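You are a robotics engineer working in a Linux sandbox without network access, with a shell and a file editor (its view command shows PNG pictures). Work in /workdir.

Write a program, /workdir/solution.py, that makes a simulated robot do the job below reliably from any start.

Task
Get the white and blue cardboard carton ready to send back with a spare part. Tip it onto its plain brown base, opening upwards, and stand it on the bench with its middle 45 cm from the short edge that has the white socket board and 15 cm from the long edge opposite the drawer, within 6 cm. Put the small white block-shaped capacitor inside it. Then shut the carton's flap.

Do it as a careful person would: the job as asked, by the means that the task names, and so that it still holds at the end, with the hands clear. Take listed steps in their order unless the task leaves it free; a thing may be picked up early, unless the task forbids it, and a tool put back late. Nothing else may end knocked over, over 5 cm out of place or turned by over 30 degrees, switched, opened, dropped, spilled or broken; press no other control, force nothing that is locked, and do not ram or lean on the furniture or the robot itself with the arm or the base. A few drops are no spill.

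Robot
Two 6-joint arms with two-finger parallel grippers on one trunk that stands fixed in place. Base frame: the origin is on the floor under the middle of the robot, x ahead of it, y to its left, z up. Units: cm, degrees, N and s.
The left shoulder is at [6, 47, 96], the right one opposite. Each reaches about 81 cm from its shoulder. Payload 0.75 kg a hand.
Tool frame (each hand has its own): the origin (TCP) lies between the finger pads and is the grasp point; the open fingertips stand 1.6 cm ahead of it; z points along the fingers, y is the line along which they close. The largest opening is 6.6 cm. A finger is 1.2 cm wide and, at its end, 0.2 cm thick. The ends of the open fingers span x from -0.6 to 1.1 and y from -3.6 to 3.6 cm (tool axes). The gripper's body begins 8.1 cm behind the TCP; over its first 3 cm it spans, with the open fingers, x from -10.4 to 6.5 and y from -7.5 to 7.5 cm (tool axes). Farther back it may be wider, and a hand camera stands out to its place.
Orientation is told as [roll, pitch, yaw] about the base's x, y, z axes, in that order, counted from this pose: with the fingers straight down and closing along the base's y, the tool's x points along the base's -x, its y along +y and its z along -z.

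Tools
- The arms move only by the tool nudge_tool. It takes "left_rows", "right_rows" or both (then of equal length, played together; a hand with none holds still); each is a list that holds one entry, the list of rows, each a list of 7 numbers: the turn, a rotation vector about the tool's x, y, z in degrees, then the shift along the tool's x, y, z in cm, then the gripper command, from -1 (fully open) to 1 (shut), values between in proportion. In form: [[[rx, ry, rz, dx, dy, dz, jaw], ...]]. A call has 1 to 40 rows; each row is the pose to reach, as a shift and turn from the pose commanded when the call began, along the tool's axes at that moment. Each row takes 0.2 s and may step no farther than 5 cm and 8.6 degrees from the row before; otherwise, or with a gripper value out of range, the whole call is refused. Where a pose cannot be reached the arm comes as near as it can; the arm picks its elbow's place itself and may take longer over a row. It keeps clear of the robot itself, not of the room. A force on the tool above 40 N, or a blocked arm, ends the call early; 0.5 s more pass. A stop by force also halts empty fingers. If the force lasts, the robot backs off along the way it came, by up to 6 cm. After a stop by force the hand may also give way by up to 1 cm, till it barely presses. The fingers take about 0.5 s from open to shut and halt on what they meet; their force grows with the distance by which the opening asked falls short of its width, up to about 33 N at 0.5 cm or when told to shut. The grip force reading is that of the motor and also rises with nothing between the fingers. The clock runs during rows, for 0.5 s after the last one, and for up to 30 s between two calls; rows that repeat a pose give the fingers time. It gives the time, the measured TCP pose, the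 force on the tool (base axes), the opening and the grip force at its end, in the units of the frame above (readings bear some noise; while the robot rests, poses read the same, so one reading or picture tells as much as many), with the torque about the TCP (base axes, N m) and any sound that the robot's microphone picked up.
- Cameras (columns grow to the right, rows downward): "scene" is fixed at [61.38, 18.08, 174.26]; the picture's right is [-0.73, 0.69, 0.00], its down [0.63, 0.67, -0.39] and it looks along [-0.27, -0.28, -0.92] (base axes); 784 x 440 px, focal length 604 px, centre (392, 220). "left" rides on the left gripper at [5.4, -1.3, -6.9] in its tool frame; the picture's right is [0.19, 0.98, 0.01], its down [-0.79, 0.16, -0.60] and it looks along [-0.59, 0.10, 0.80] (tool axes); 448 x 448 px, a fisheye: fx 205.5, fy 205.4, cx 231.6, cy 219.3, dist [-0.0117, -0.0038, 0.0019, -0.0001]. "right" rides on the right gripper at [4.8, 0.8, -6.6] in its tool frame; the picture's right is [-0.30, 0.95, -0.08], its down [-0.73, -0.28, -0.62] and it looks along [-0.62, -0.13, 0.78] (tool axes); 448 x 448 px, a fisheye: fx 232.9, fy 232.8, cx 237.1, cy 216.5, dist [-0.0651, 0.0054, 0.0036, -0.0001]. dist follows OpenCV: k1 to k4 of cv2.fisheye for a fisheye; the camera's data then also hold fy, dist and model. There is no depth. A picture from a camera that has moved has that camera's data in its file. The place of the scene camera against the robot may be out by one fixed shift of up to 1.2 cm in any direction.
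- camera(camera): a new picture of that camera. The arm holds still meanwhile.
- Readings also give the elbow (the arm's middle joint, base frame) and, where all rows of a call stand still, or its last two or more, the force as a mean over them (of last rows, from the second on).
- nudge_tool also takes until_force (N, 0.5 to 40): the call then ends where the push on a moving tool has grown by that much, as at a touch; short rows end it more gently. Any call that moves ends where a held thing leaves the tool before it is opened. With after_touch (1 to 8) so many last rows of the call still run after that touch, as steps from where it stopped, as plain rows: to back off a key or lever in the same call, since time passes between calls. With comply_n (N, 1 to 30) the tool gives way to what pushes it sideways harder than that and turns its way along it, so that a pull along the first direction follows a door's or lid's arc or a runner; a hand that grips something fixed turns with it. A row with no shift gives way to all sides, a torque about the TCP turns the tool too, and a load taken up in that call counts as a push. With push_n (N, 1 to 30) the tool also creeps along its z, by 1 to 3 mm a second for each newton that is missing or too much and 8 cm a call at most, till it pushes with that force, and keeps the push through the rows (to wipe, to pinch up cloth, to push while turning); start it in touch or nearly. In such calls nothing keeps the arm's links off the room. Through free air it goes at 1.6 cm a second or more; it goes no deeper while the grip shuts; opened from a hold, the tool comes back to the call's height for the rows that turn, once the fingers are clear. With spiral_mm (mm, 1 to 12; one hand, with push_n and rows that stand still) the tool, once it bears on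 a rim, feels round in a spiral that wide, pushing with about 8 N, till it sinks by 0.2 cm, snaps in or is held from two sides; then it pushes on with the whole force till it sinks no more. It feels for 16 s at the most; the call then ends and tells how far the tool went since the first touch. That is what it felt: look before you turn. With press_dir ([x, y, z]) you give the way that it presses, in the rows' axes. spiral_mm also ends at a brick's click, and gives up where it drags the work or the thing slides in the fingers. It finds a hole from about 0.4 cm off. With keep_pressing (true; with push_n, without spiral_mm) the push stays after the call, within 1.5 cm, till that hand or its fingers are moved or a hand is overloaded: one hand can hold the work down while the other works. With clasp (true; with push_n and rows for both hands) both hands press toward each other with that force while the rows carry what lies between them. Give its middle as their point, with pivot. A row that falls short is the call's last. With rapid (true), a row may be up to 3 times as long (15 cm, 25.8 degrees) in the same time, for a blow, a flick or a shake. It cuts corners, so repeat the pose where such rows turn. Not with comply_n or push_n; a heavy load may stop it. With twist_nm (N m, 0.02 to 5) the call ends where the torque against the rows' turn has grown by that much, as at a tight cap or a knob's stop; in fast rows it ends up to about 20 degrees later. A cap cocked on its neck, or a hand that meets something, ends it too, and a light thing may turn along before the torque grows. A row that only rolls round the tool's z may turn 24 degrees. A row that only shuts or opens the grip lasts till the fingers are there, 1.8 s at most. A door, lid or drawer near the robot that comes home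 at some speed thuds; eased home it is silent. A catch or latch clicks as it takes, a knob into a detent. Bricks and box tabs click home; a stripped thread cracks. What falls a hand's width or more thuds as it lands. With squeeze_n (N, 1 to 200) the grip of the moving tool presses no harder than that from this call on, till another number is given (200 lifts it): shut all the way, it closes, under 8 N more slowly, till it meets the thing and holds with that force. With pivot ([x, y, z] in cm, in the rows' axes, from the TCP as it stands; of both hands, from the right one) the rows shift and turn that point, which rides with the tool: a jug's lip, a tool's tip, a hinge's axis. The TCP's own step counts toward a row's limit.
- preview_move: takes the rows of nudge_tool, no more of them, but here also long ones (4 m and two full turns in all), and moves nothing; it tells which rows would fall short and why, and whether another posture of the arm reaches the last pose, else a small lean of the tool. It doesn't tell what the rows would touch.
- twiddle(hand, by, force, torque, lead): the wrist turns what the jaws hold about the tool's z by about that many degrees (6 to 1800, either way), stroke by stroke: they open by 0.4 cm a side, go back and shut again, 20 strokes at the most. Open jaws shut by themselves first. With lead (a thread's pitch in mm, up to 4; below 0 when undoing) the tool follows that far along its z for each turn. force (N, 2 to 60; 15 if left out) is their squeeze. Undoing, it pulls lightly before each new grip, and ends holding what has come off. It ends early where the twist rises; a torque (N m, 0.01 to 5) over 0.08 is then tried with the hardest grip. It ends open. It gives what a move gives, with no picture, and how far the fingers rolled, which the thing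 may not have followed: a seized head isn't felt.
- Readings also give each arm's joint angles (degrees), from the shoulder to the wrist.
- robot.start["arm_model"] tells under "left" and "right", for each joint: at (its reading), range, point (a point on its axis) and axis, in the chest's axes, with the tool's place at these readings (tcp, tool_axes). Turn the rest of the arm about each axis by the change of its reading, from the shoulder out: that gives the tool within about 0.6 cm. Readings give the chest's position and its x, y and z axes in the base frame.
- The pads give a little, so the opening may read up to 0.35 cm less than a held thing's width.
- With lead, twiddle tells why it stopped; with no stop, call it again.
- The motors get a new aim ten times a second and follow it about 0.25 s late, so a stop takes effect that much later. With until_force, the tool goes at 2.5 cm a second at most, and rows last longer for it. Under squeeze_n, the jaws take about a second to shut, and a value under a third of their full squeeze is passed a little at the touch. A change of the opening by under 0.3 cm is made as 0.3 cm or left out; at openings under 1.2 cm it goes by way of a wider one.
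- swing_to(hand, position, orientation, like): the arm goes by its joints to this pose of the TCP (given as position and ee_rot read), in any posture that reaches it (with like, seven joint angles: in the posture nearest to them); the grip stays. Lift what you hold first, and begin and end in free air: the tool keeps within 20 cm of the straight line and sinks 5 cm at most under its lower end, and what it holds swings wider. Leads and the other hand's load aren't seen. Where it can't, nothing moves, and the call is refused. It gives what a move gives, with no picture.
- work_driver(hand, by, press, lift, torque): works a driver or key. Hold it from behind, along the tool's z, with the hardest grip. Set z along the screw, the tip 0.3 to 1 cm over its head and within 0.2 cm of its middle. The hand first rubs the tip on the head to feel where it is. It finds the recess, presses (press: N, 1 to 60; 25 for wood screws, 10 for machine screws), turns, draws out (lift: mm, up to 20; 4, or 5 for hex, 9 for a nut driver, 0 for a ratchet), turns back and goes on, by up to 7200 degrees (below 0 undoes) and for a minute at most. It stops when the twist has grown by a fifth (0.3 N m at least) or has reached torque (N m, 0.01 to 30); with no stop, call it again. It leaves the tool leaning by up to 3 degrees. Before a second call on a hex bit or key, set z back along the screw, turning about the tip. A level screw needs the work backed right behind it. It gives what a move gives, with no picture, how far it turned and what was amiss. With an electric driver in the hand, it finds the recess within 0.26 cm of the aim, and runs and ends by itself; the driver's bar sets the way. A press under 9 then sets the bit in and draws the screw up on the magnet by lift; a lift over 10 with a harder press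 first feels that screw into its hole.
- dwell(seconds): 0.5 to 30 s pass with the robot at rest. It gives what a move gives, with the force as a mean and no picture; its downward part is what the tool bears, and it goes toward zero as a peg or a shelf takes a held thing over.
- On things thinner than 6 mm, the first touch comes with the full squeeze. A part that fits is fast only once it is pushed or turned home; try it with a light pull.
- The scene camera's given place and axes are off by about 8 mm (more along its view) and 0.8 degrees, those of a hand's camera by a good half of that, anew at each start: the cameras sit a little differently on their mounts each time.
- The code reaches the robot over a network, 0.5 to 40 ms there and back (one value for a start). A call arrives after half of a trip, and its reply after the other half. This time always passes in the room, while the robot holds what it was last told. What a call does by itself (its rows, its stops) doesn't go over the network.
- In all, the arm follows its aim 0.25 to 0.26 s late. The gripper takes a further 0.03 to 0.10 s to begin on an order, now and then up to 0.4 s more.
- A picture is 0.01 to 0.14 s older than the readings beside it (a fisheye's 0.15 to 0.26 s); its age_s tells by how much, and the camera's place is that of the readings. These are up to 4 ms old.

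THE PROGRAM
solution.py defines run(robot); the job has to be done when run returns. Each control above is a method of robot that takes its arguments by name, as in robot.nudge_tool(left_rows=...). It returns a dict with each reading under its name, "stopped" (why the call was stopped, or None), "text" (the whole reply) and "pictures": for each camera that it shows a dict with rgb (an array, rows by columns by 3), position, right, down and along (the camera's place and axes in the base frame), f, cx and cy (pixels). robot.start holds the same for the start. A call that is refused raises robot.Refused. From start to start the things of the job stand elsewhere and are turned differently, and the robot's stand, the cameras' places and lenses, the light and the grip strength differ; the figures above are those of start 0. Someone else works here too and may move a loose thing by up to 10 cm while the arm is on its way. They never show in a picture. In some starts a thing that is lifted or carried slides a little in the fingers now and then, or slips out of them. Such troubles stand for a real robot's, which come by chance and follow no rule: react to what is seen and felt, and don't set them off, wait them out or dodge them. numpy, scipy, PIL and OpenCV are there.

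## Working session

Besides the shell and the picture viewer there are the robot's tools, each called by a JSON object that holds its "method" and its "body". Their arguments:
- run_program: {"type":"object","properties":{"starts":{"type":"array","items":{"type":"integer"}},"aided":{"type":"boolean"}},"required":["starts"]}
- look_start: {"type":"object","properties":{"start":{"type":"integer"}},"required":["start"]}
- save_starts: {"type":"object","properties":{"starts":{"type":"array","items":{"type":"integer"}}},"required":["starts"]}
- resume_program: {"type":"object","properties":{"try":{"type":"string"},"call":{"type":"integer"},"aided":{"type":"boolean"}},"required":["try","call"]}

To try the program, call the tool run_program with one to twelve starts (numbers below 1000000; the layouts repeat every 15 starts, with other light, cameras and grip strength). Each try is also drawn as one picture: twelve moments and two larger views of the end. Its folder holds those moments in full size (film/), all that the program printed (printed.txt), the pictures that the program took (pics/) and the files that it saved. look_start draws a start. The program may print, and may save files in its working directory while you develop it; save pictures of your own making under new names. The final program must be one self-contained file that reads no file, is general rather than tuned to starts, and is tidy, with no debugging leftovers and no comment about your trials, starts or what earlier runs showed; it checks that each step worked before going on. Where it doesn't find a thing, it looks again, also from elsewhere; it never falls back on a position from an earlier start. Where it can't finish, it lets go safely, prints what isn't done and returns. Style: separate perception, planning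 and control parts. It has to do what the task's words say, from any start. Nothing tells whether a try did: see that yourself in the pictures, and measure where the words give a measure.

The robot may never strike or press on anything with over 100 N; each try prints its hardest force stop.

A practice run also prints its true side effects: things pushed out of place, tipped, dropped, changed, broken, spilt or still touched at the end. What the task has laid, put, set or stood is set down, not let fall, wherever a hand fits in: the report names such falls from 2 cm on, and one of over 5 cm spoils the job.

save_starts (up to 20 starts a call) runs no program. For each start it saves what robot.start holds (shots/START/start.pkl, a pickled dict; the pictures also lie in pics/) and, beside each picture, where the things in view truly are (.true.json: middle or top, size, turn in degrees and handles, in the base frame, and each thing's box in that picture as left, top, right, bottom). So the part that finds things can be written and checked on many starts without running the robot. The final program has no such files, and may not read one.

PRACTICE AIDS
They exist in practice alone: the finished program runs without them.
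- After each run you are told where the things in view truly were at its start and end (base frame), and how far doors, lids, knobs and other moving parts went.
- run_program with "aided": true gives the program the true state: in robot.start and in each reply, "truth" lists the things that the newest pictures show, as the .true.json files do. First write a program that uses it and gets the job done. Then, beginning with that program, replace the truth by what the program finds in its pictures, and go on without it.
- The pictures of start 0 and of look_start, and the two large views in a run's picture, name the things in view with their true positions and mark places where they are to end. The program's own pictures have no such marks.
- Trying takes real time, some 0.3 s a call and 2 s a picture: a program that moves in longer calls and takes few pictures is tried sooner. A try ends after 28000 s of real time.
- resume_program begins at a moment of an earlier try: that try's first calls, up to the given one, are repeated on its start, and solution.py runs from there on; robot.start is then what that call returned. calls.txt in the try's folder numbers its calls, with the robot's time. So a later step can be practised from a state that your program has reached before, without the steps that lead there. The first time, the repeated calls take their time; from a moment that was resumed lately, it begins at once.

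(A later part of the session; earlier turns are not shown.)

View /workdir/v/b.png

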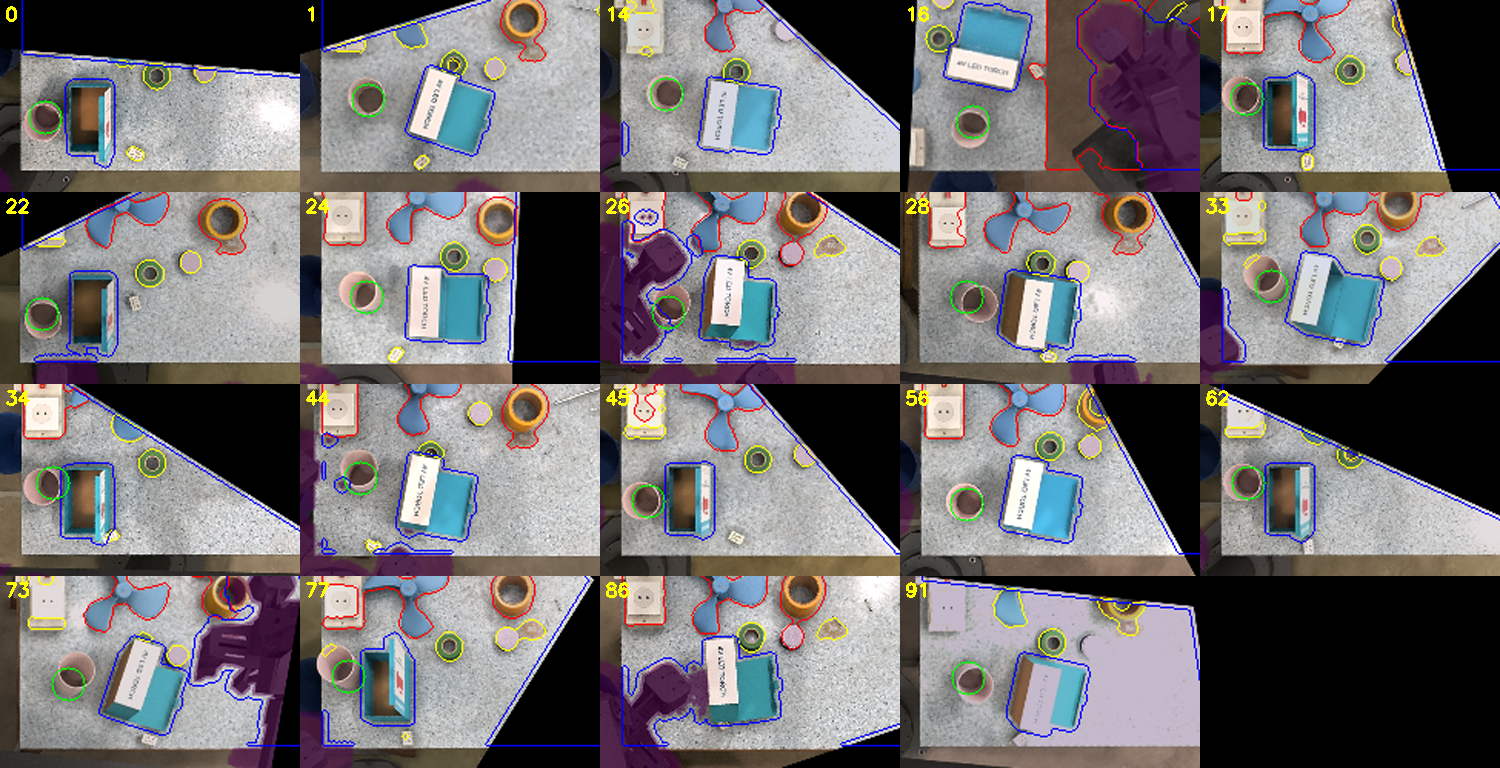

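```bash
cd /workdir && ls && wc -l src/*.py && cat src/a_model.py
```

```text
build.sh
dev.py
ed.py
exp
mont.py
pics
runs
shots
sol.py
solution.py
src
start0
t1.py
t2.py
t3.py
t4.py
t5.py
t6.py
t7.py
t8.py
tab.py
v
  262 src/a_model.py
  350 src/b_carton.py
  183 src/c_bench.py
  795 total
"""Stand the carton on its place on the bench, put the capacitor in and shut the flap.

Lengths are in cm and angles in degrees. Poses are 4x4 matrices; most helpers take stacks of them.
All places are told as the scene camera sees them, and each arm learns from its own camera how its
readings differ from that.
"""
from collections import namedtuple
from dataclasses import dataclass, replace
from itertools import product

import cv2
import numpy as np
from scipy import ndimage
from scipy.spatial.transform import Rotation


# ======================================================================================
# Geometry
# ======================================================================================

X, Y, Z = np.eye(3)


def norm(vectors):
    return np.sqrt(np.einsum("...i,...i->...", vectors, vectors))


def unit(vectors):
    return vectors / (norm(vectors)[..., None] + 1e-12)


def ramp(value, zero, one):
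    return np.clip((value - zero) / (one - zero), 0.0, 1.0)


def shift(offset):
    offset = np.asarray(offset, float)
    pose = np.tile(np.eye(4), offset.shape[:-1] + (1, 1))
    pose[..., :3, 3] = offset
    return pose


def turn(axis, angle=1.0):
    """The turn about an axis through the origin; without an angle, `axis` is a rotation vector."""
    vector = np.asarray(angle, float)[..., None] * axis
    pose = shift(np.zeros(vector.shape))
    matrices = Rotation.from_rotvec(vector.reshape(-1, 3), degrees=True).as_matrix()
    pose[..., :3, :3] = matrices.reshape(vector.shape[:-1] + (3, 3))
    return pose


def inverse(pose):
    return np.linalg.inv(pose)


def origin(pose):
    return pose[..., :3, 3]


def apply(pose, points):
    """Points (n, 3) of a pose's own frame, told in the outer frame."""
    return points @ np.swapaxes(pose[..., :3, :3], -1, -2) + pose[..., None, :3, 3]


def nudged(pose, rotation_vector, offset):
    """The pose turned about its own origin and shifted, both in the outer frame's axes."""
    return shift(origin(pose) + offset) @ turn(rotation_vector) @ shift(-origin(pose)) @ pose


def difference(start, end):
    """The rotation vector and the offset with which `nudged` takes start to end."""
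    matrices = end[..., :3, :3] @ np.swapaxes(start[..., :3, :3], -1, -2)
    vectors = Rotation.from_matrix(matrices.reshape(-1, 3, 3)).as_rotvec(degrees=True)
    return vectors.reshape(matrices.shape[:-1]), origin(end) - origin(start)


def blend(start, end, fraction):
    rotation_vector, offset = difference(start, end)
    return nudged(start, rotation_vector * fraction, offset * fraction)


def backed(pose, distance):
    """The tool pose drawn back along its fingers."""
    return pose @ shift(-distance * Z)


def raised(pose, height):
    return shift(height * Z) @ pose


def angle_between(first, second):
    return np.degrees(np.arccos(np.clip(np.sum(first * second, -1), -1.0, 1.0)))


def combinations(*choices):
    """One array per argument, together running through all combinations."""
    return np.array(list(product(*choices)), float).T


def box_distance(points, low, high):
    """Distance of points from an axis-aligned box, negative inside."""
    beyond = np.maximum(low - points, points - high)
    return norm(np.maximum(beyond, 0.0)) + np.minimum(beyond.max(-1), 0.0)


def box_corners(half):
    return np.array(list(product((-1, 1), repeat=3))) * half


# ======================================================================================
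# What the things and the robot are like
# ======================================================================================

GOAL = np.array([45.0, 15.0, 0.0])      # from the socket board's edge, from the front edge
USUAL_BENCH_HEIGHT = 76.0               # only seeds the search in the first picture

CARTON_HALF = np.array([5.0, 8.0, 3.45])
HINGE = np.array([-5.0, 0.0, 3.5])
FLAP_LENGTH = 10.0
CAPACITOR_HALF = np.array([1.85, 1.2, 0.9])

OTHER, TEAL, WHITE, BROWN = range(4)

# A flat piece of card. In the carton's frame x runs from the hinge to the front wall and z from
# the base to the opening; pieces on the flap are told from the hinge, as they lie when it is shut.
Panel = namedtuple("Panel", "on_flap low high paint_below paint_above")
PANELS = [Panel(on_flap, np.array(low), np.array(high), below, above) for on_flap, low, high, below, above in (
    (False, (-4.9, -7.9, -3.35), (4.9, 7.9, -3.35), BROWN, BROWN),    # base
    (False, (4.9, -7.9, -3.35), (4.9, 7.9, 3.45), TEAL, WHITE),       # front wall
    (False, (-4.9, -7.9, -3.35), (-4.9, 7.9, 3.45), TEAL, TEAL),      # hinge wall
    (False, (-4.9, -7.9, -3.35), (4.9, -7.9, 3.45), TEAL, TEAL),      # end wall
    (False, (-4.9, 7.9, -3.35), (4.9, 7.9, 3.45), TEAL, TEAL),        # end wall
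    (True, (0.0, -8.0, 0.0), (10.0, 4.4, 0.0), TEAL, WHITE),          # flap, printed part
    (True, (0.0, 4.4, 0.0), (10.0, 8.0, 0.0), TEAL, TEAL),            # flap, coloured band
    (True, (9.6, -7.2, -1.5), (9.6, 7.2, 0.0), TEAL, TEAL),           # tuck lip
    (True, (10.0, -1.1, 0.0), (10.9, 1.1, 0.0), TEAL, TEAL),          # pull tab
)]
PAINTS = np.array([paint for panel in PANELS for paint in panel[3:]] + [OTHER])


@dataclass(frozen=True)
class Carton:
    pose: np.ndarray
    flap: float

    @property
    def centre(self):
        return origin(self.pose)

    @property
    def flap_pose(self):
        return self.pose @ shift(HINGE) @ turn(-Y, self.flap)

    @property
    def tilt(self):
        return angle_between(self.pose[..., :3, 2], Z)

    @property
    def corners(self):
        tips = np.array([[FLAP_LENGTH, -CARTON_HALF[1], 0.0], [FLAP_LENGTH, CARTON_HALF[1], 0.0]])
        return np.concatenate([apply(self.pose, box_corners(CARTON_HALF)), apply(self.flap_pose, tips)], -2)

    def distance(self, points, body=True, flap=True):
        """Distance of points from the nearest card of the chosen parts."""
        nearest = np.inf
        for on_flap, wanted in ((False, body), (True, flap)):
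            if wanted:
                local = apply(inverse(self.flap_pose if on_flap else self.pose), points)
                for panel in PANELS:
                    if panel.on_flap == on_flap:
                        nearest = np.minimum(nearest, norm(local - np.clip(local, panel.low, panel.high)))
        return nearest

    def trace(self, eye, rays):
        """The face (an index into PAINTS, -1 for none) that each ray meets first, and how far off."""
        face = np.full(rays.shape[:-1], -1)
        depth = np.full(rays.shape[:-1], np.inf)
        seen_from = [((eye - origin(pose)) @ pose[:3, :3], rays @ pose[:3, :3])
                     for pose in (self.pose, self.flap_pose)]
        for index, panel in enumerate(PANELS):
            start, way = seen_from[panel.on_flap]
            normal = int(np.argmin(panel.high - panel.low))
            reach = (panel.low[normal] - start[normal]) / (way[..., normal] + 1e-12)
            hit = (reach > 0) & (reach < depth)
            for axis in {0, 1, 2} - {normal}:
                at = start[axis] + reach * way[..., axis]
                hit &= (at >= panel.low[axis]) & (at <= panel.high[axis])
            face[hit] = 2 * index + (start[normal] > panel.low[normal])
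            depth[hit] = reach[hit]
        return face, depth


FULL_OPENING = 6.6
FINGERTIP = np.array([0.35, 0.0, 1.6])
# Balls that fill one finger: z, the x of each ball, the distance from the pad's plane, radius.
FINGER_BALLS = ((1.35, (0.0, 0.7), 0.15, 0.3), (0.6, (-0.2, 0.85), 0.42, 0.42), (-0.3, (-0.5, 1.0), 0.68, 0.55),
                (-1.4, (-0.75, 1.15), 1.0, 0.75), (-2.7, (-1.05, 1.25), 1.4, 1.0), (-4.1, (-1.35, 1.7), 1.68, 1.2),
                (-5.5, (-1.55, 1.95), 1.75, 1.2), (-7.0, (-1.1, 1.1), 1.75, 1.2))
# Balls (x, y, z, radius) that fill the fingers' rail, the motor, the side bracket and the wrist.
BODY_BALLS = [(x, y, -8.9, 1.4) for x in (-1.0, 1.0) for y in np.linspace(-6.4, 6.4, 7)] + [
    (-1.2, 0.0, -12.5, 3.5), (-0.8, 0.0, -16.0, 3.6), (-6.0, 0.0, -12.7, 1.8), (-9.5, 0.0, -12.0, 3.1),
    (0.0, 0.0, -20.0, 4.2)]
TRUNK_PLATE = (np.array([-19.0, -61.0, 79.0]), np.array([19.0, 61.0, 83.5]))


class ArmModel:
    """Kinematics and shape of one arm. Postures are six joint angles, signed as for the right arm."""

    LOW = np.array([-170.0, -100.0, 11.3, -175.0, 0.0, -175.0])
    HIGH = np.array([170.0, 70.0, 172.0, 175.0, 126.0, 175.0])
    UPPER_ARM = np.array([6.0, 0.0, 30.0])
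    FOREARM = 30.0
    HAND = 19.97
    PARKED = np.array([0.0, -42.0, 100.0, 0.0, 112.0, 0.0])

    def __init__(self, side, shoulder, camera_mount):
        self.side = side
        self.shoulder = shoulder
        self.camera_mount = camera_mount

    def posture(self, readings):
        angles = np.delete(np.array(readings[self.side + "_joint angles"], float), 2)
        return angles * ((-1, 1, 1, -1, 1, -1) if self.side == "left" else 1)

    def links(self, posture):
        """Poses of the elbow and of the tool."""
        joint = np.moveaxis(posture, -1, 0)
        elbow = shift(self.shoulder) @ turn(Z, joint[0]) @ turn(Y, joint[1]) @ shift(self.UPPER_ARM)
        wrist = elbow @ turn(Y, joint[2]) @ shift(self.FOREARM * Z) @ turn(Z, joint[3]) @ turn(Y, joint[4])
        return elbow, wrist @ turn(Z, joint[5]) @ shift(self.HAND * Z)

    def tool_pose(self, posture):
        return self.links(posture)[1]

    def solve(self, tool):
        """The posture for a tool pose, and the reach that is left over (below 0: out of reach)."""
        wrist = origin(backed(tool, self.HAND)) - self.shoulder
        span, upper, fore = norm(wrist), norm(self.UPPER_ARM), self.FOREARM
        bend = np.arccos(np.clip((span ** 2 - upper ** 2 - fore ** 2) / (2 * upper * fore), -1, 1))
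        lean = (np.arctan2(norm(wrist[..., :2]), wrist[..., 2])
                - np.arctan2(fore * np.sin(bend), upper + fore * np.cos(bend)))
        heading = np.arctan2(wrist[..., 1], wrist[..., 0])
        crank = np.arctan2(self.UPPER_ARM[0], self.UPPER_ARM[2])
        rest = turn(Y, -np.degrees(lean + bend)) @ turn(Z, -np.degrees(heading)) @ tool
        angles = (heading, lean - crank, bend + crank, np.arctan2(rest[..., 1, 2], rest[..., 0, 2]),
                  np.arccos(np.clip(rest[..., 2, 2], -1, 1)), np.arctan2(rest[..., 2, 1], -rest[..., 2, 0]))
        return np.degrees(np.stack(angles, -1)), upper + fore - span

    def hand_balls(self, opening):
        """Centres (tool frame) and radii of balls that fill the hand, from the fingertips back."""
        balls = [(x, sign * (opening / 2 + out), z, radius)
                 for z, xs, out, radius in FINGER_BALLS for x in xs for sign in (-1, 1)]
        balls = np.array(balls + BODY_BALLS + [(*origin(backed(self.camera_mount, 1.2)), 1.4)])
        return balls[:, :3], balls[:, 3]

    def arm_balls(self, posture):
        """Centres and radii of balls that fill the upper arm and the forearm."""
        elbow, tool = self.links(posture)
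        elbow, wrist = origin(elbow), origin(backed(tool, self.HAND))
        centres = [start + (end - start) * fraction for start, end in ((self.shoulder, elbow), (elbow, wrist))
                   for fraction in np.linspace(0.2, 1.0, 6)]
        return np.stack(centres, -2), np.full(len(centres), 4.2)
```

```bash
cd /workdir && cat src/b_carton.py
```

```text
# ======================================================================================
# Perception: pictures
# ======================================================================================

def camera_pose(picture):
    pose = shift(picture["position"])
    axes = np.column_stack([picture["right"], picture["down"], picture["along"]])
    pose[:3, :3] = Rotation.from_matrix(axes).as_matrix()
    return pose


def blurred(image, sigma):
    return cv2.GaussianBlur(image.astype(np.float32), (0, 0), sigma)


def sample(image, pixels, outside=0.0):
    """The image's values at an array (rows, columns, 2) of pixel positions."""
    pixels = np.clip(pixels, -1e4, 1e4).astype(np.float32)
    return cv2.remap(image, pixels[..., 0], pixels[..., 1], cv2.INTER_LINEAR, borderValue=outside)


class View:
    """A picture with its lens and pose. Colours are scaled so that the bench top is about (1, 1, 1)."""

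    FISHEYE_FIELD = 64.0

    def __init__(self, picture):
        self.pose = camera_pose(picture)
        self.focal = np.array([picture["f"], picture.get("fy", picture["f"])], float)
        self.middle = np.array([picture["cx"], picture["cy"]], float) - 0.5
        self.distortion = np.array(picture["dist"], float) if picture.get("model") == "fisheye" else None
        self.coarseness = 1.0 if self.distortion is None else 2.5     # close-ups show the model's flaws larger
        rgb = np.asarray(picture["rgb"], np.float32)
        self.clipped = (rgb.max(2) > 251).astype(np.float32)
        self.colour = rgb / self._bench_colour(rgb)
        self.paint = self._paint_likelihoods()
        self.blind = np.zeros(rgb.shape[:2], np.float32)
        if self.distortion is not None:
            self.blind = self._mask(lambda rays: angle_between(rays, self.pose[:3, 2]) > self.FISHEYE_FIELD)

    @staticmethod
    def _bench_colour(rgb):
        smooth = blurred(rgb, 1.5)
        darkest, brightest = smooth.min(2), smooth.max(2)
        bright = (darkest > 0.6 * np.percentile(darkest, 98)) & (darkest > 0.6 * brightest)
        if not bright.any():
            return np.full(3, 200.0, np.float32)
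        grain = blurred(np.abs(rgb - smooth).mean(2), 3.0)
        speckled = bright & (grain >= np.percentile(grain[bright], 40))
        unclipped = speckled & (rgb.max(2) < 250)
        tint = np.median(unit(rgb[unclipped if unclipped.sum() > 300 else speckled] + 1.0), 0)
        return (tint / tint.mean() * np.median(smooth[speckled].mean(1))).astype(np.float32)

    def _paint_likelihoods(self):
        red, green, blue = cv2.split(blurred(self.colour, 0.6))
        brightest = np.maximum(np.maximum(red, green), blue)
        darkest = np.minimum(np.minimum(red, green), blue)
        teal = ramp((np.minimum(green, blue) - red) / (brightest + 0.03), 0.22, 0.36)
        teal *= ramp(green / (blue + 0.01), 0.6, 0.75)
        brown = ramp((red - blue) / (brightest + 0.03), 0.2, 0.38)
        white = np.maximum(ramp(darkest, 0.9, 1.15), self.clipped) * ramp(darkest / (brightest + 0.01), 0.6, 0.75)
        return np.dstack([1 - teal, teal, white, brown]).astype(np.float32)

    def _mask(self, test):
        return cv2.resize(test(self.rays(self.pixel_grid(4))).astype(np.float32), self.blind.shape[::-1])

    def hide_behind(self, centres, radii, doubt):
        """Marks as blind what the robot covers; it fills these balls, give or take `doubt`."""
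        offsets = centres - self.eye
        apart = norm(offsets) > radii + doubt
        offsets, radii = offsets[apart], radii[apart]

        def covered(margin):
            graze = np.sqrt(norm(offsets) ** 2 - np.maximum(radii + margin, 0) ** 2)
            return self._mask(lambda rays: (rays @ offsets.T > graze).any(-1))

        dark = (blurred(self.colour, 1.0).max(2) < 0.6) & (self.paint[..., TEAL] < 0.5)
        dark = cv2.dilate(dark.astype(np.float32), np.ones((7, 7), np.uint8))
        self.blind = np.maximum.reduce([self.blind, covered(-doubt), covered(doubt) * dark])

    @property
    def eye(self):
        return origin(self.pose)

    def pixel_grid(self, step):
        height, width = self.blind.shape
        return np.dstack(np.meshgrid(np.arange((step - 1) / 2, width, step), np.arange((step - 1) / 2, height, step)))

    def _stretch(self, angle):
        return 1 + sum(k * angle ** (2 * power + 2) for power, k in enumerate(self.distortion))

    def project(self, points, pose=None):
        pose = self.pose if pose is None else pose
        local = (points - origin(pose)) @ pose[:3, :3]
        if self.distortion is None:
            return self.middle + self.focal * local[..., :2] / np.maximum(local[..., 2:], 1e-3)
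        angle = np.minimum(np.arctan2(norm(local[..., :2]), local[..., 2]), 1.6)
        return self.middle + self.focal * unit(local[..., :2]) * (angle * self._stretch(angle))[..., None]

    def rays(self, pixels):
        flat = (pixels - self.middle) / self.focal
        radius = norm(flat)
        angle = np.arctan(radius)
        if self.distortion is not None:
            for _ in range(8):
                angle = np.minimum(radius / self._stretch(angle), 1.6)
        local = np.concatenate([unit(flat) * np.sin(angle)[..., None], np.cos(angle)[..., None]], -1)
        return local @ self.pose[:3, :3].T

    def on_level(self, pixels, height):
        """Where the pixels' rays meet the level plane at this height."""
        rays = self.rays(pixels)
        return self.eye + rays * (height - self.eye[2]) / np.minimum(rays[..., 2:], -1e-3)


# ======================================================================================
# Perception: the carton
# ======================================================================================

def _edge_samples(spacing=0.6):
    """Points along the outline of each panel, the outline's direction there, and who rides on the flap."""
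    points, directions, on_flap = [], [], []
    for panel in PANELS:
        size = panel.high - panel.low
        for along, across in product(np.flatnonzero(size), repeat=2):
            if along != across:
                count = max(2, round(size[along] / spacing))
                for step, far in product(range(count), (0, 1)):
                    point = panel.low.copy()
                    point[along] += size[along] * (step + 0.5) / count
                    point[across] += size[across] * far
                    points.append(point)
                    directions.append(np.eye(3)[along])
                    on_flap.append(panel.on_flap)
    _, distinct = np.unique(np.round(np.column_stack([points, on_flap]), 2), axis=0, return_index=True)
    return np.array(points)[distinct], np.array(directions)[distinct], np.array(on_flap)[distinct]


EDGE_POINTS, EDGE_DIRECTIONS, EDGE_ON_FLAP = _edge_samples()
EDGE_NEIGHBOURS = ((norm(EDGE_POINTS[:, None] - EDGE_POINTS) < 2.0) & (EDGE_ON_FLAP[:, None] == EDGE_ON_FLAP)
                   & (norm(np.cross(EDGE_POINTS[:, None] - EDGE_POINTS, EDGE_DIRECTIONS)) < 0.01))


def edge_points(carton, ahead=0.0):
    points = EDGE_POINTS + ahead * EDGE_DIRECTIONS
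    return np.where(EDGE_ON_FLAP[:, None], apply(carton.flap_pose, points), apply(carton.pose, points))


EdgeMatch = namedtuple("EdgeMatch", "index pixel normal weight")


def match_edges(view, carton, window):
    """For the carton's visible edge points, the best fitting picture edge within `window` pixels."""
    points = edge_points(carton)
    pixel = view.project(points)
    tangent = unit(view.project(edge_points(carton, 0.05)) - pixel)
    normal = tangent[:, ::-1] * (1, -1)
    rays = np.stack([unit(points - view.eye), view.rays(pixel - 2 * normal), view.rays(pixel + 2 * normal)])
    face, depth = carton.trace(view.eye, rays)
    usable = (depth[0] > norm(points - view.eye) - 0.2) & (face[1] != face[2])
    index = np.flatnonzero(usable & (sample(view.blind, pixel[None], 1.0)[0] < 0.1))
    pixel, tangent, normal = pixel[index], tangent[index], normal[index]
    if not len(index):
        return EdgeMatch(index, pixel, normal, np.zeros(0))

    steps = np.arange(-window - 2, window + 2.1, 0.5)
    line = pixel[:, None] + steps[:, None] * normal[:, None]
    colour, paint = (np.mean([sample(image, line + side * tangent[:, None]) for side in (-1.5, 0, 1.5)], 0)
                     for image in (view.colour, view.paint))
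    contrast = norm(colour[:, 5:-3] - colour[:, 3:-5]) / (norm(colour).mean(1, keepdims=True) + 0.15)
    strength = contrast / (contrast + 0.08) * (sample(view.blind, line[:, 4:-4], 1.0) < 0.1)
    rows = np.arange(len(index))
    before, after = PAINTS[face[1, index]], PAINTS[face[2, index]]
    lightness = colour.min(2)
    white = ramp(lightness / (lightness.max(1, keepdims=True) + 0.01), 0.8, 0.95)
    paint[..., WHITE] = paint[..., OTHER] * (0.3 + 0.7 * white)
    paint[..., BROWN] = paint[..., OTHER] * (0.4 + 0.6 * paint[..., BROWN])
    paint[..., OTHER] *= 1 - 0.6 * white * ((before == WHITE) | (after == WHITE))[:, None]
    strength *= paint[rows, :-8, before] * paint[rows, 8:, after]
    is_peak = contrast >= ndimage.maximum_filter1d(contrast, 5, axis=1)
    # Neighbours along one edge vouch for each other, which speckles and print cannot do.
    neighbours = EDGE_NEIGHBOURS[np.ix_(index, index)]
    backing = neighbours @ ndimage.maximum_filter1d(strength, 3, axis=1) / neighbours.sum(1, keepdims=True)
    score = is_peak * strength * backing * np.exp(-(steps[4:-4] / window) ** 2)
    best = np.clip(score.argmax(1), 2, score.shape[1] - 3)
    near = best[:, None] + np.arange(-2, 3)
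    share = contrast[rows[:, None], near] ** 2 + 1e-9
    offset = (share * steps[4:-4][near]).sum(1) / share.sum(1)
    distinct = np.where((before == TEAL) != (after == TEAL), 1.0, 0.6 if window < 6 else 0.15)
    return EdgeMatch(index, pixel + offset[:, None] * normal, normal, score[rows, best] * distinct)


def fit_carton(carton, views, prior, windows, tool=None):
    """Fits the carton's pose and flap angle to the edges in the views.

    `prior(carton, tool)` gives further residuals, in standard deviations. With a tool pose, the last
    view rides on that tool, whose pose is fitted too. Returns the carton and the tool pose.
    """
    count = 7 if tool is None else 13
    mount = None if tool is None else inverse(tool) @ views[-1].pose

    def varied(change):
        moved = Carton(nudged(carton.pose, change[:3], change[3:6]), carton.flap + change[6])
        return moved, None if tool is None else nudged(tool, change[7:10], change[10:])

    def residuals(change):
        moved, moved_tool = varied(change)
        points = edge_points(moved)
        parts = []
        for view, match in zip(views, matches):
            pose = moved_tool @ mount if tool is not None and view is views[-1] else view.pose
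            parts.append(((view.project(points[match.index], pose) - match.pixel) * match.normal).sum(1))
        return np.concatenate(parts + [prior(moved, moved_tool)])

    for window in windows:
        matches = [match_edges(view, carton, window * view.coarseness) for view in views]
        weight = np.concatenate([match.weight for match in matches])
        noise = np.concatenate([np.full(len(match.index), view.coarseness) for match, view in zip(matches, views)])
        base = residuals(np.zeros(count))
        slope = np.column_stack([(residuals(0.01 * axis) - base) / 0.01 for axis in np.eye(count)])
        change, trust = np.zeros(count), np.ones(len(base))
        for spread in (1.0, 0.5, 0.3, 0.25):
            error = (base + slope @ change)[:len(weight)] / noise
            trust[:len(weight)] = weight / (1 + (error / (spread * window)) ** 2) / (1.1 * noise) ** 2
            change = -np.linalg.solve((slope.T * trust) @ slope + 0.02 * np.eye(count), (slope.T * trust) @ base)
        carton, tool = varied(change)
        carton = replace(carton, flap=float(np.clip(carton.flap, -1.0, 152.0)))
        if tool is not None:
            views[-1].pose = tool @ mount
    return carton, tool


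def resting_residuals(carton, bench_height, height_doubt=0.15):
    """How far the carton is from touching the bench and from lying flat; it may lean on something."""
    upward = carton.pose[2, :3]
    lean = np.degrees(np.delete(upward, np.argmax(np.abs(upward))))
    body, flap = carton.corners[:8, 2].min(), carton.corners[8:, 2].min()
    return np.r_[lean / np.clip(0.9 * norm(lean), 0.7, 8.0), (min(body, flap) - bench_height) / height_doubt,
                 max(body - flap, 0.0) / 0.3]


def paint_evidence(view, pixels):
    """Per pixel and paint, how much the pixel speaks for a face of that paint."""
    _, teal, white, brown = cv2.split(sample(view.paint, pixels))
    evidence = np.dstack([0 * teal, 1.8 * teal - 0.8, 0.45 * white - 0.2 - 0.5 * teal - 0.2 * brown,
                          0.9 * brown - 0.5 - 0.5 * teal])
    return evidence * (1 - sample(view.blind, pixels, 1.0)[..., None])


def paint_layers(carton, eye, rays):
    """Per ray and paint, 1 where the carton shows that paint."""
    return np.eye(4, dtype=np.float32)[PAINTS[carton.trace(eye, rays)[0]]]


def best_slide(evidence, layers):
    """The score of the best place of the layers within the larger evidence, and its shift from the middle."""
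    scores = cv2.matchTemplate(evidence[..., 1:], layers[..., 1:], cv2.TM_CCORR)
    _, score, _, at = cv2.minMaxLoc(scores)
    return score, np.array(at) - (np.array(scores.shape[::-1]) - 1) / 2


def agreement(view, carton):
    """How well (0 to 1) the teal in and round the carton is where it should be, and the share of the
    carton's visible edges that is in sight."""
    points = edge_points(carton)
    points = points[carton.trace(view.eye, unit(points - view.eye))[1] > norm(points - view.eye) - 0.2]
    outline = view.project(points)
    in_sight = np.mean(sample(view.blind, outline[None], 1.0) < 0.1)
    if in_sight == 0:
        return 0.0, 0.0
    low, high = (np.maximum(end, 0).astype(int) for end in (outline.min(0) - 8, outline.max(0) + 8))
    pixels = view.pixel_grid(1)[low[1]:high[1], low[0]:high[0]]
    clear = sample(view.blind, pixels, 1.0) < 0.1
    expected = clear & (PAINTS[carton.trace(view.eye, view.rays(pixels))[0]] == TEAL)
    seen = clear & (sample(view.paint, pixels)[..., TEAL] > 0.4)
    matched = (expected & ndimage.binary_dilation(seen)).sum() + (seen & ndimage.binary_dilation(expected)).sum()
    return matched / max(expected.sum() + seen.sum(), 1), in_sight


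def turn_onto_carton(view, carton):
    """The small turn about the camera's eye that best lays the expected carton over the seen one."""
    step, play = 4, 12
    pixels = view.pixel_grid(step)
    evidence = np.pad(paint_evidence(view, pixels), ((play, play), (play, play), (0, 0)))
    layers = paint_layers(carton, view.eye, view.rays(pixels))
    shown = (layers[..., OTHER] == 0) & (sample(view.blind, pixels, 1.0) < 0.1)
    if not shown.any():
        return np.eye(4)
    expected = pixels[shown].mean(0)
    seen = expected + step * best_slide(evidence, layers)[1]
    return shift(view.eye) @ turn(np.degrees(np.cross(view.rays(seen), view.rays(expected)))) @ shift(-view.eye)


# The sides that the carton can rest on, each with a weight for how readily it does.
RESTS = ((np.eye(4), 1.0), (turn(Y, -90), 1.0), (turn(Y, 90), 0.85), (turn(X, 90), 0.85), (turn(X, -90), 0.85))


def find_carton(view, bench_height, height_doubt=0.15):
    """Searches a whole picture for the carton, however it rests. None if it is not there."""
    teal = view.paint[..., TEAL] * (1 - view.blind) > 0.8
    count, labels, _, middles = cv2.connectedComponentsWithStats(
        cv2.dilate(teal.astype(np.uint8), np.ones((7, 7), np.uint8)))
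    mass = ndimage.sum_labels(teal, labels, np.arange(1, count))
    for blob in np.argsort(-mass)[:3]:
        seed = view.on_level(middles[1 + blob], bench_height + 5.0)
        carton = _carton_near(view, seed, bench_height, height_doubt)
        match, in_sight = agreement(view, carton)
        if match > 0.6 and in_sight > 0.5:
            return carton
    return None


def _carton_near(view, seed, bench_height, height_doubt):
    def level_grid(cell, reach):
        steps = np.arange(-reach, reach + 1) * cell
        return seed + steps[None, :, None] * X + steps[:, None, None] * Y

    cell, reach, play = 0.8, 22, 13
    evidence = paint_evidence(view, view.project(level_grid(cell, reach + play)))
    rays = unit(level_grid(cell, reach) - view.eye)
    guesses = []
    for (rest, weight), yaw in product(RESTS, range(0, 360, 12)):
        pose = turn(Z, yaw) @ rest
        pose = shift([*seed[:2], bench_height + np.abs(pose[2, :3]) @ CARTON_HALF]) @ pose
        options = []
        for flap in (0, 30, 60, 75, 90, 105, 120, 145):
            if Carton(pose, flap).corners[:, 2].min() > bench_height - 0.5:
                score, slide = best_slide(evidence, paint_layers(Carton(pose, flap), view.eye, rays))
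                options.append((score * weight, weight, Carton(shift([*slide * cell, 0]) @ pose, flap)))
        guesses.append(max(options, key=lambda option: option[0]))
    guesses.sort(key=lambda guess: -guess[0])

    grid = level_grid(0.3, 75)
    evidence, rays = paint_evidence(view, view.project(grid)), unit(grid - view.eye)
    pixels_per_cm = view.focal[0] / norm(seed - view.eye) / view.coarseness
    windows = np.maximum(np.array([2.0, 1.6, 1.2, 1.0, 0.8, 0.6, 0.4]) * pixels_per_cm, 2.0)

    def refined(weight, carton):
        carton, _ = fit_carton(carton, [view], lambda c, _: resting_residuals(c, bench_height, height_doubt), windows)
        score = ((evidence * paint_layers(carton, view.eye, rays)).sum()
                 + 4 * match_edges(view, carton, 2.0).weight.sum())
        return weight * score, weight, carton

    best = max((refined(*guess[1:]) for guess in guesses[:8]), key=lambda result: result[0])
    for sign, (axis, flap) in product((-1, 1), ((X + Z, 0), (Y, 0), (Y, 12), (0 * Y, 12))):
        trial = Carton(best[2].pose @ turn(axis, 7 * sign), max(best[2].flap + sign * flap, 0))
        best = max(best, refined(best[1], trial), key=lambda result: result[0])
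    return best[2]
```

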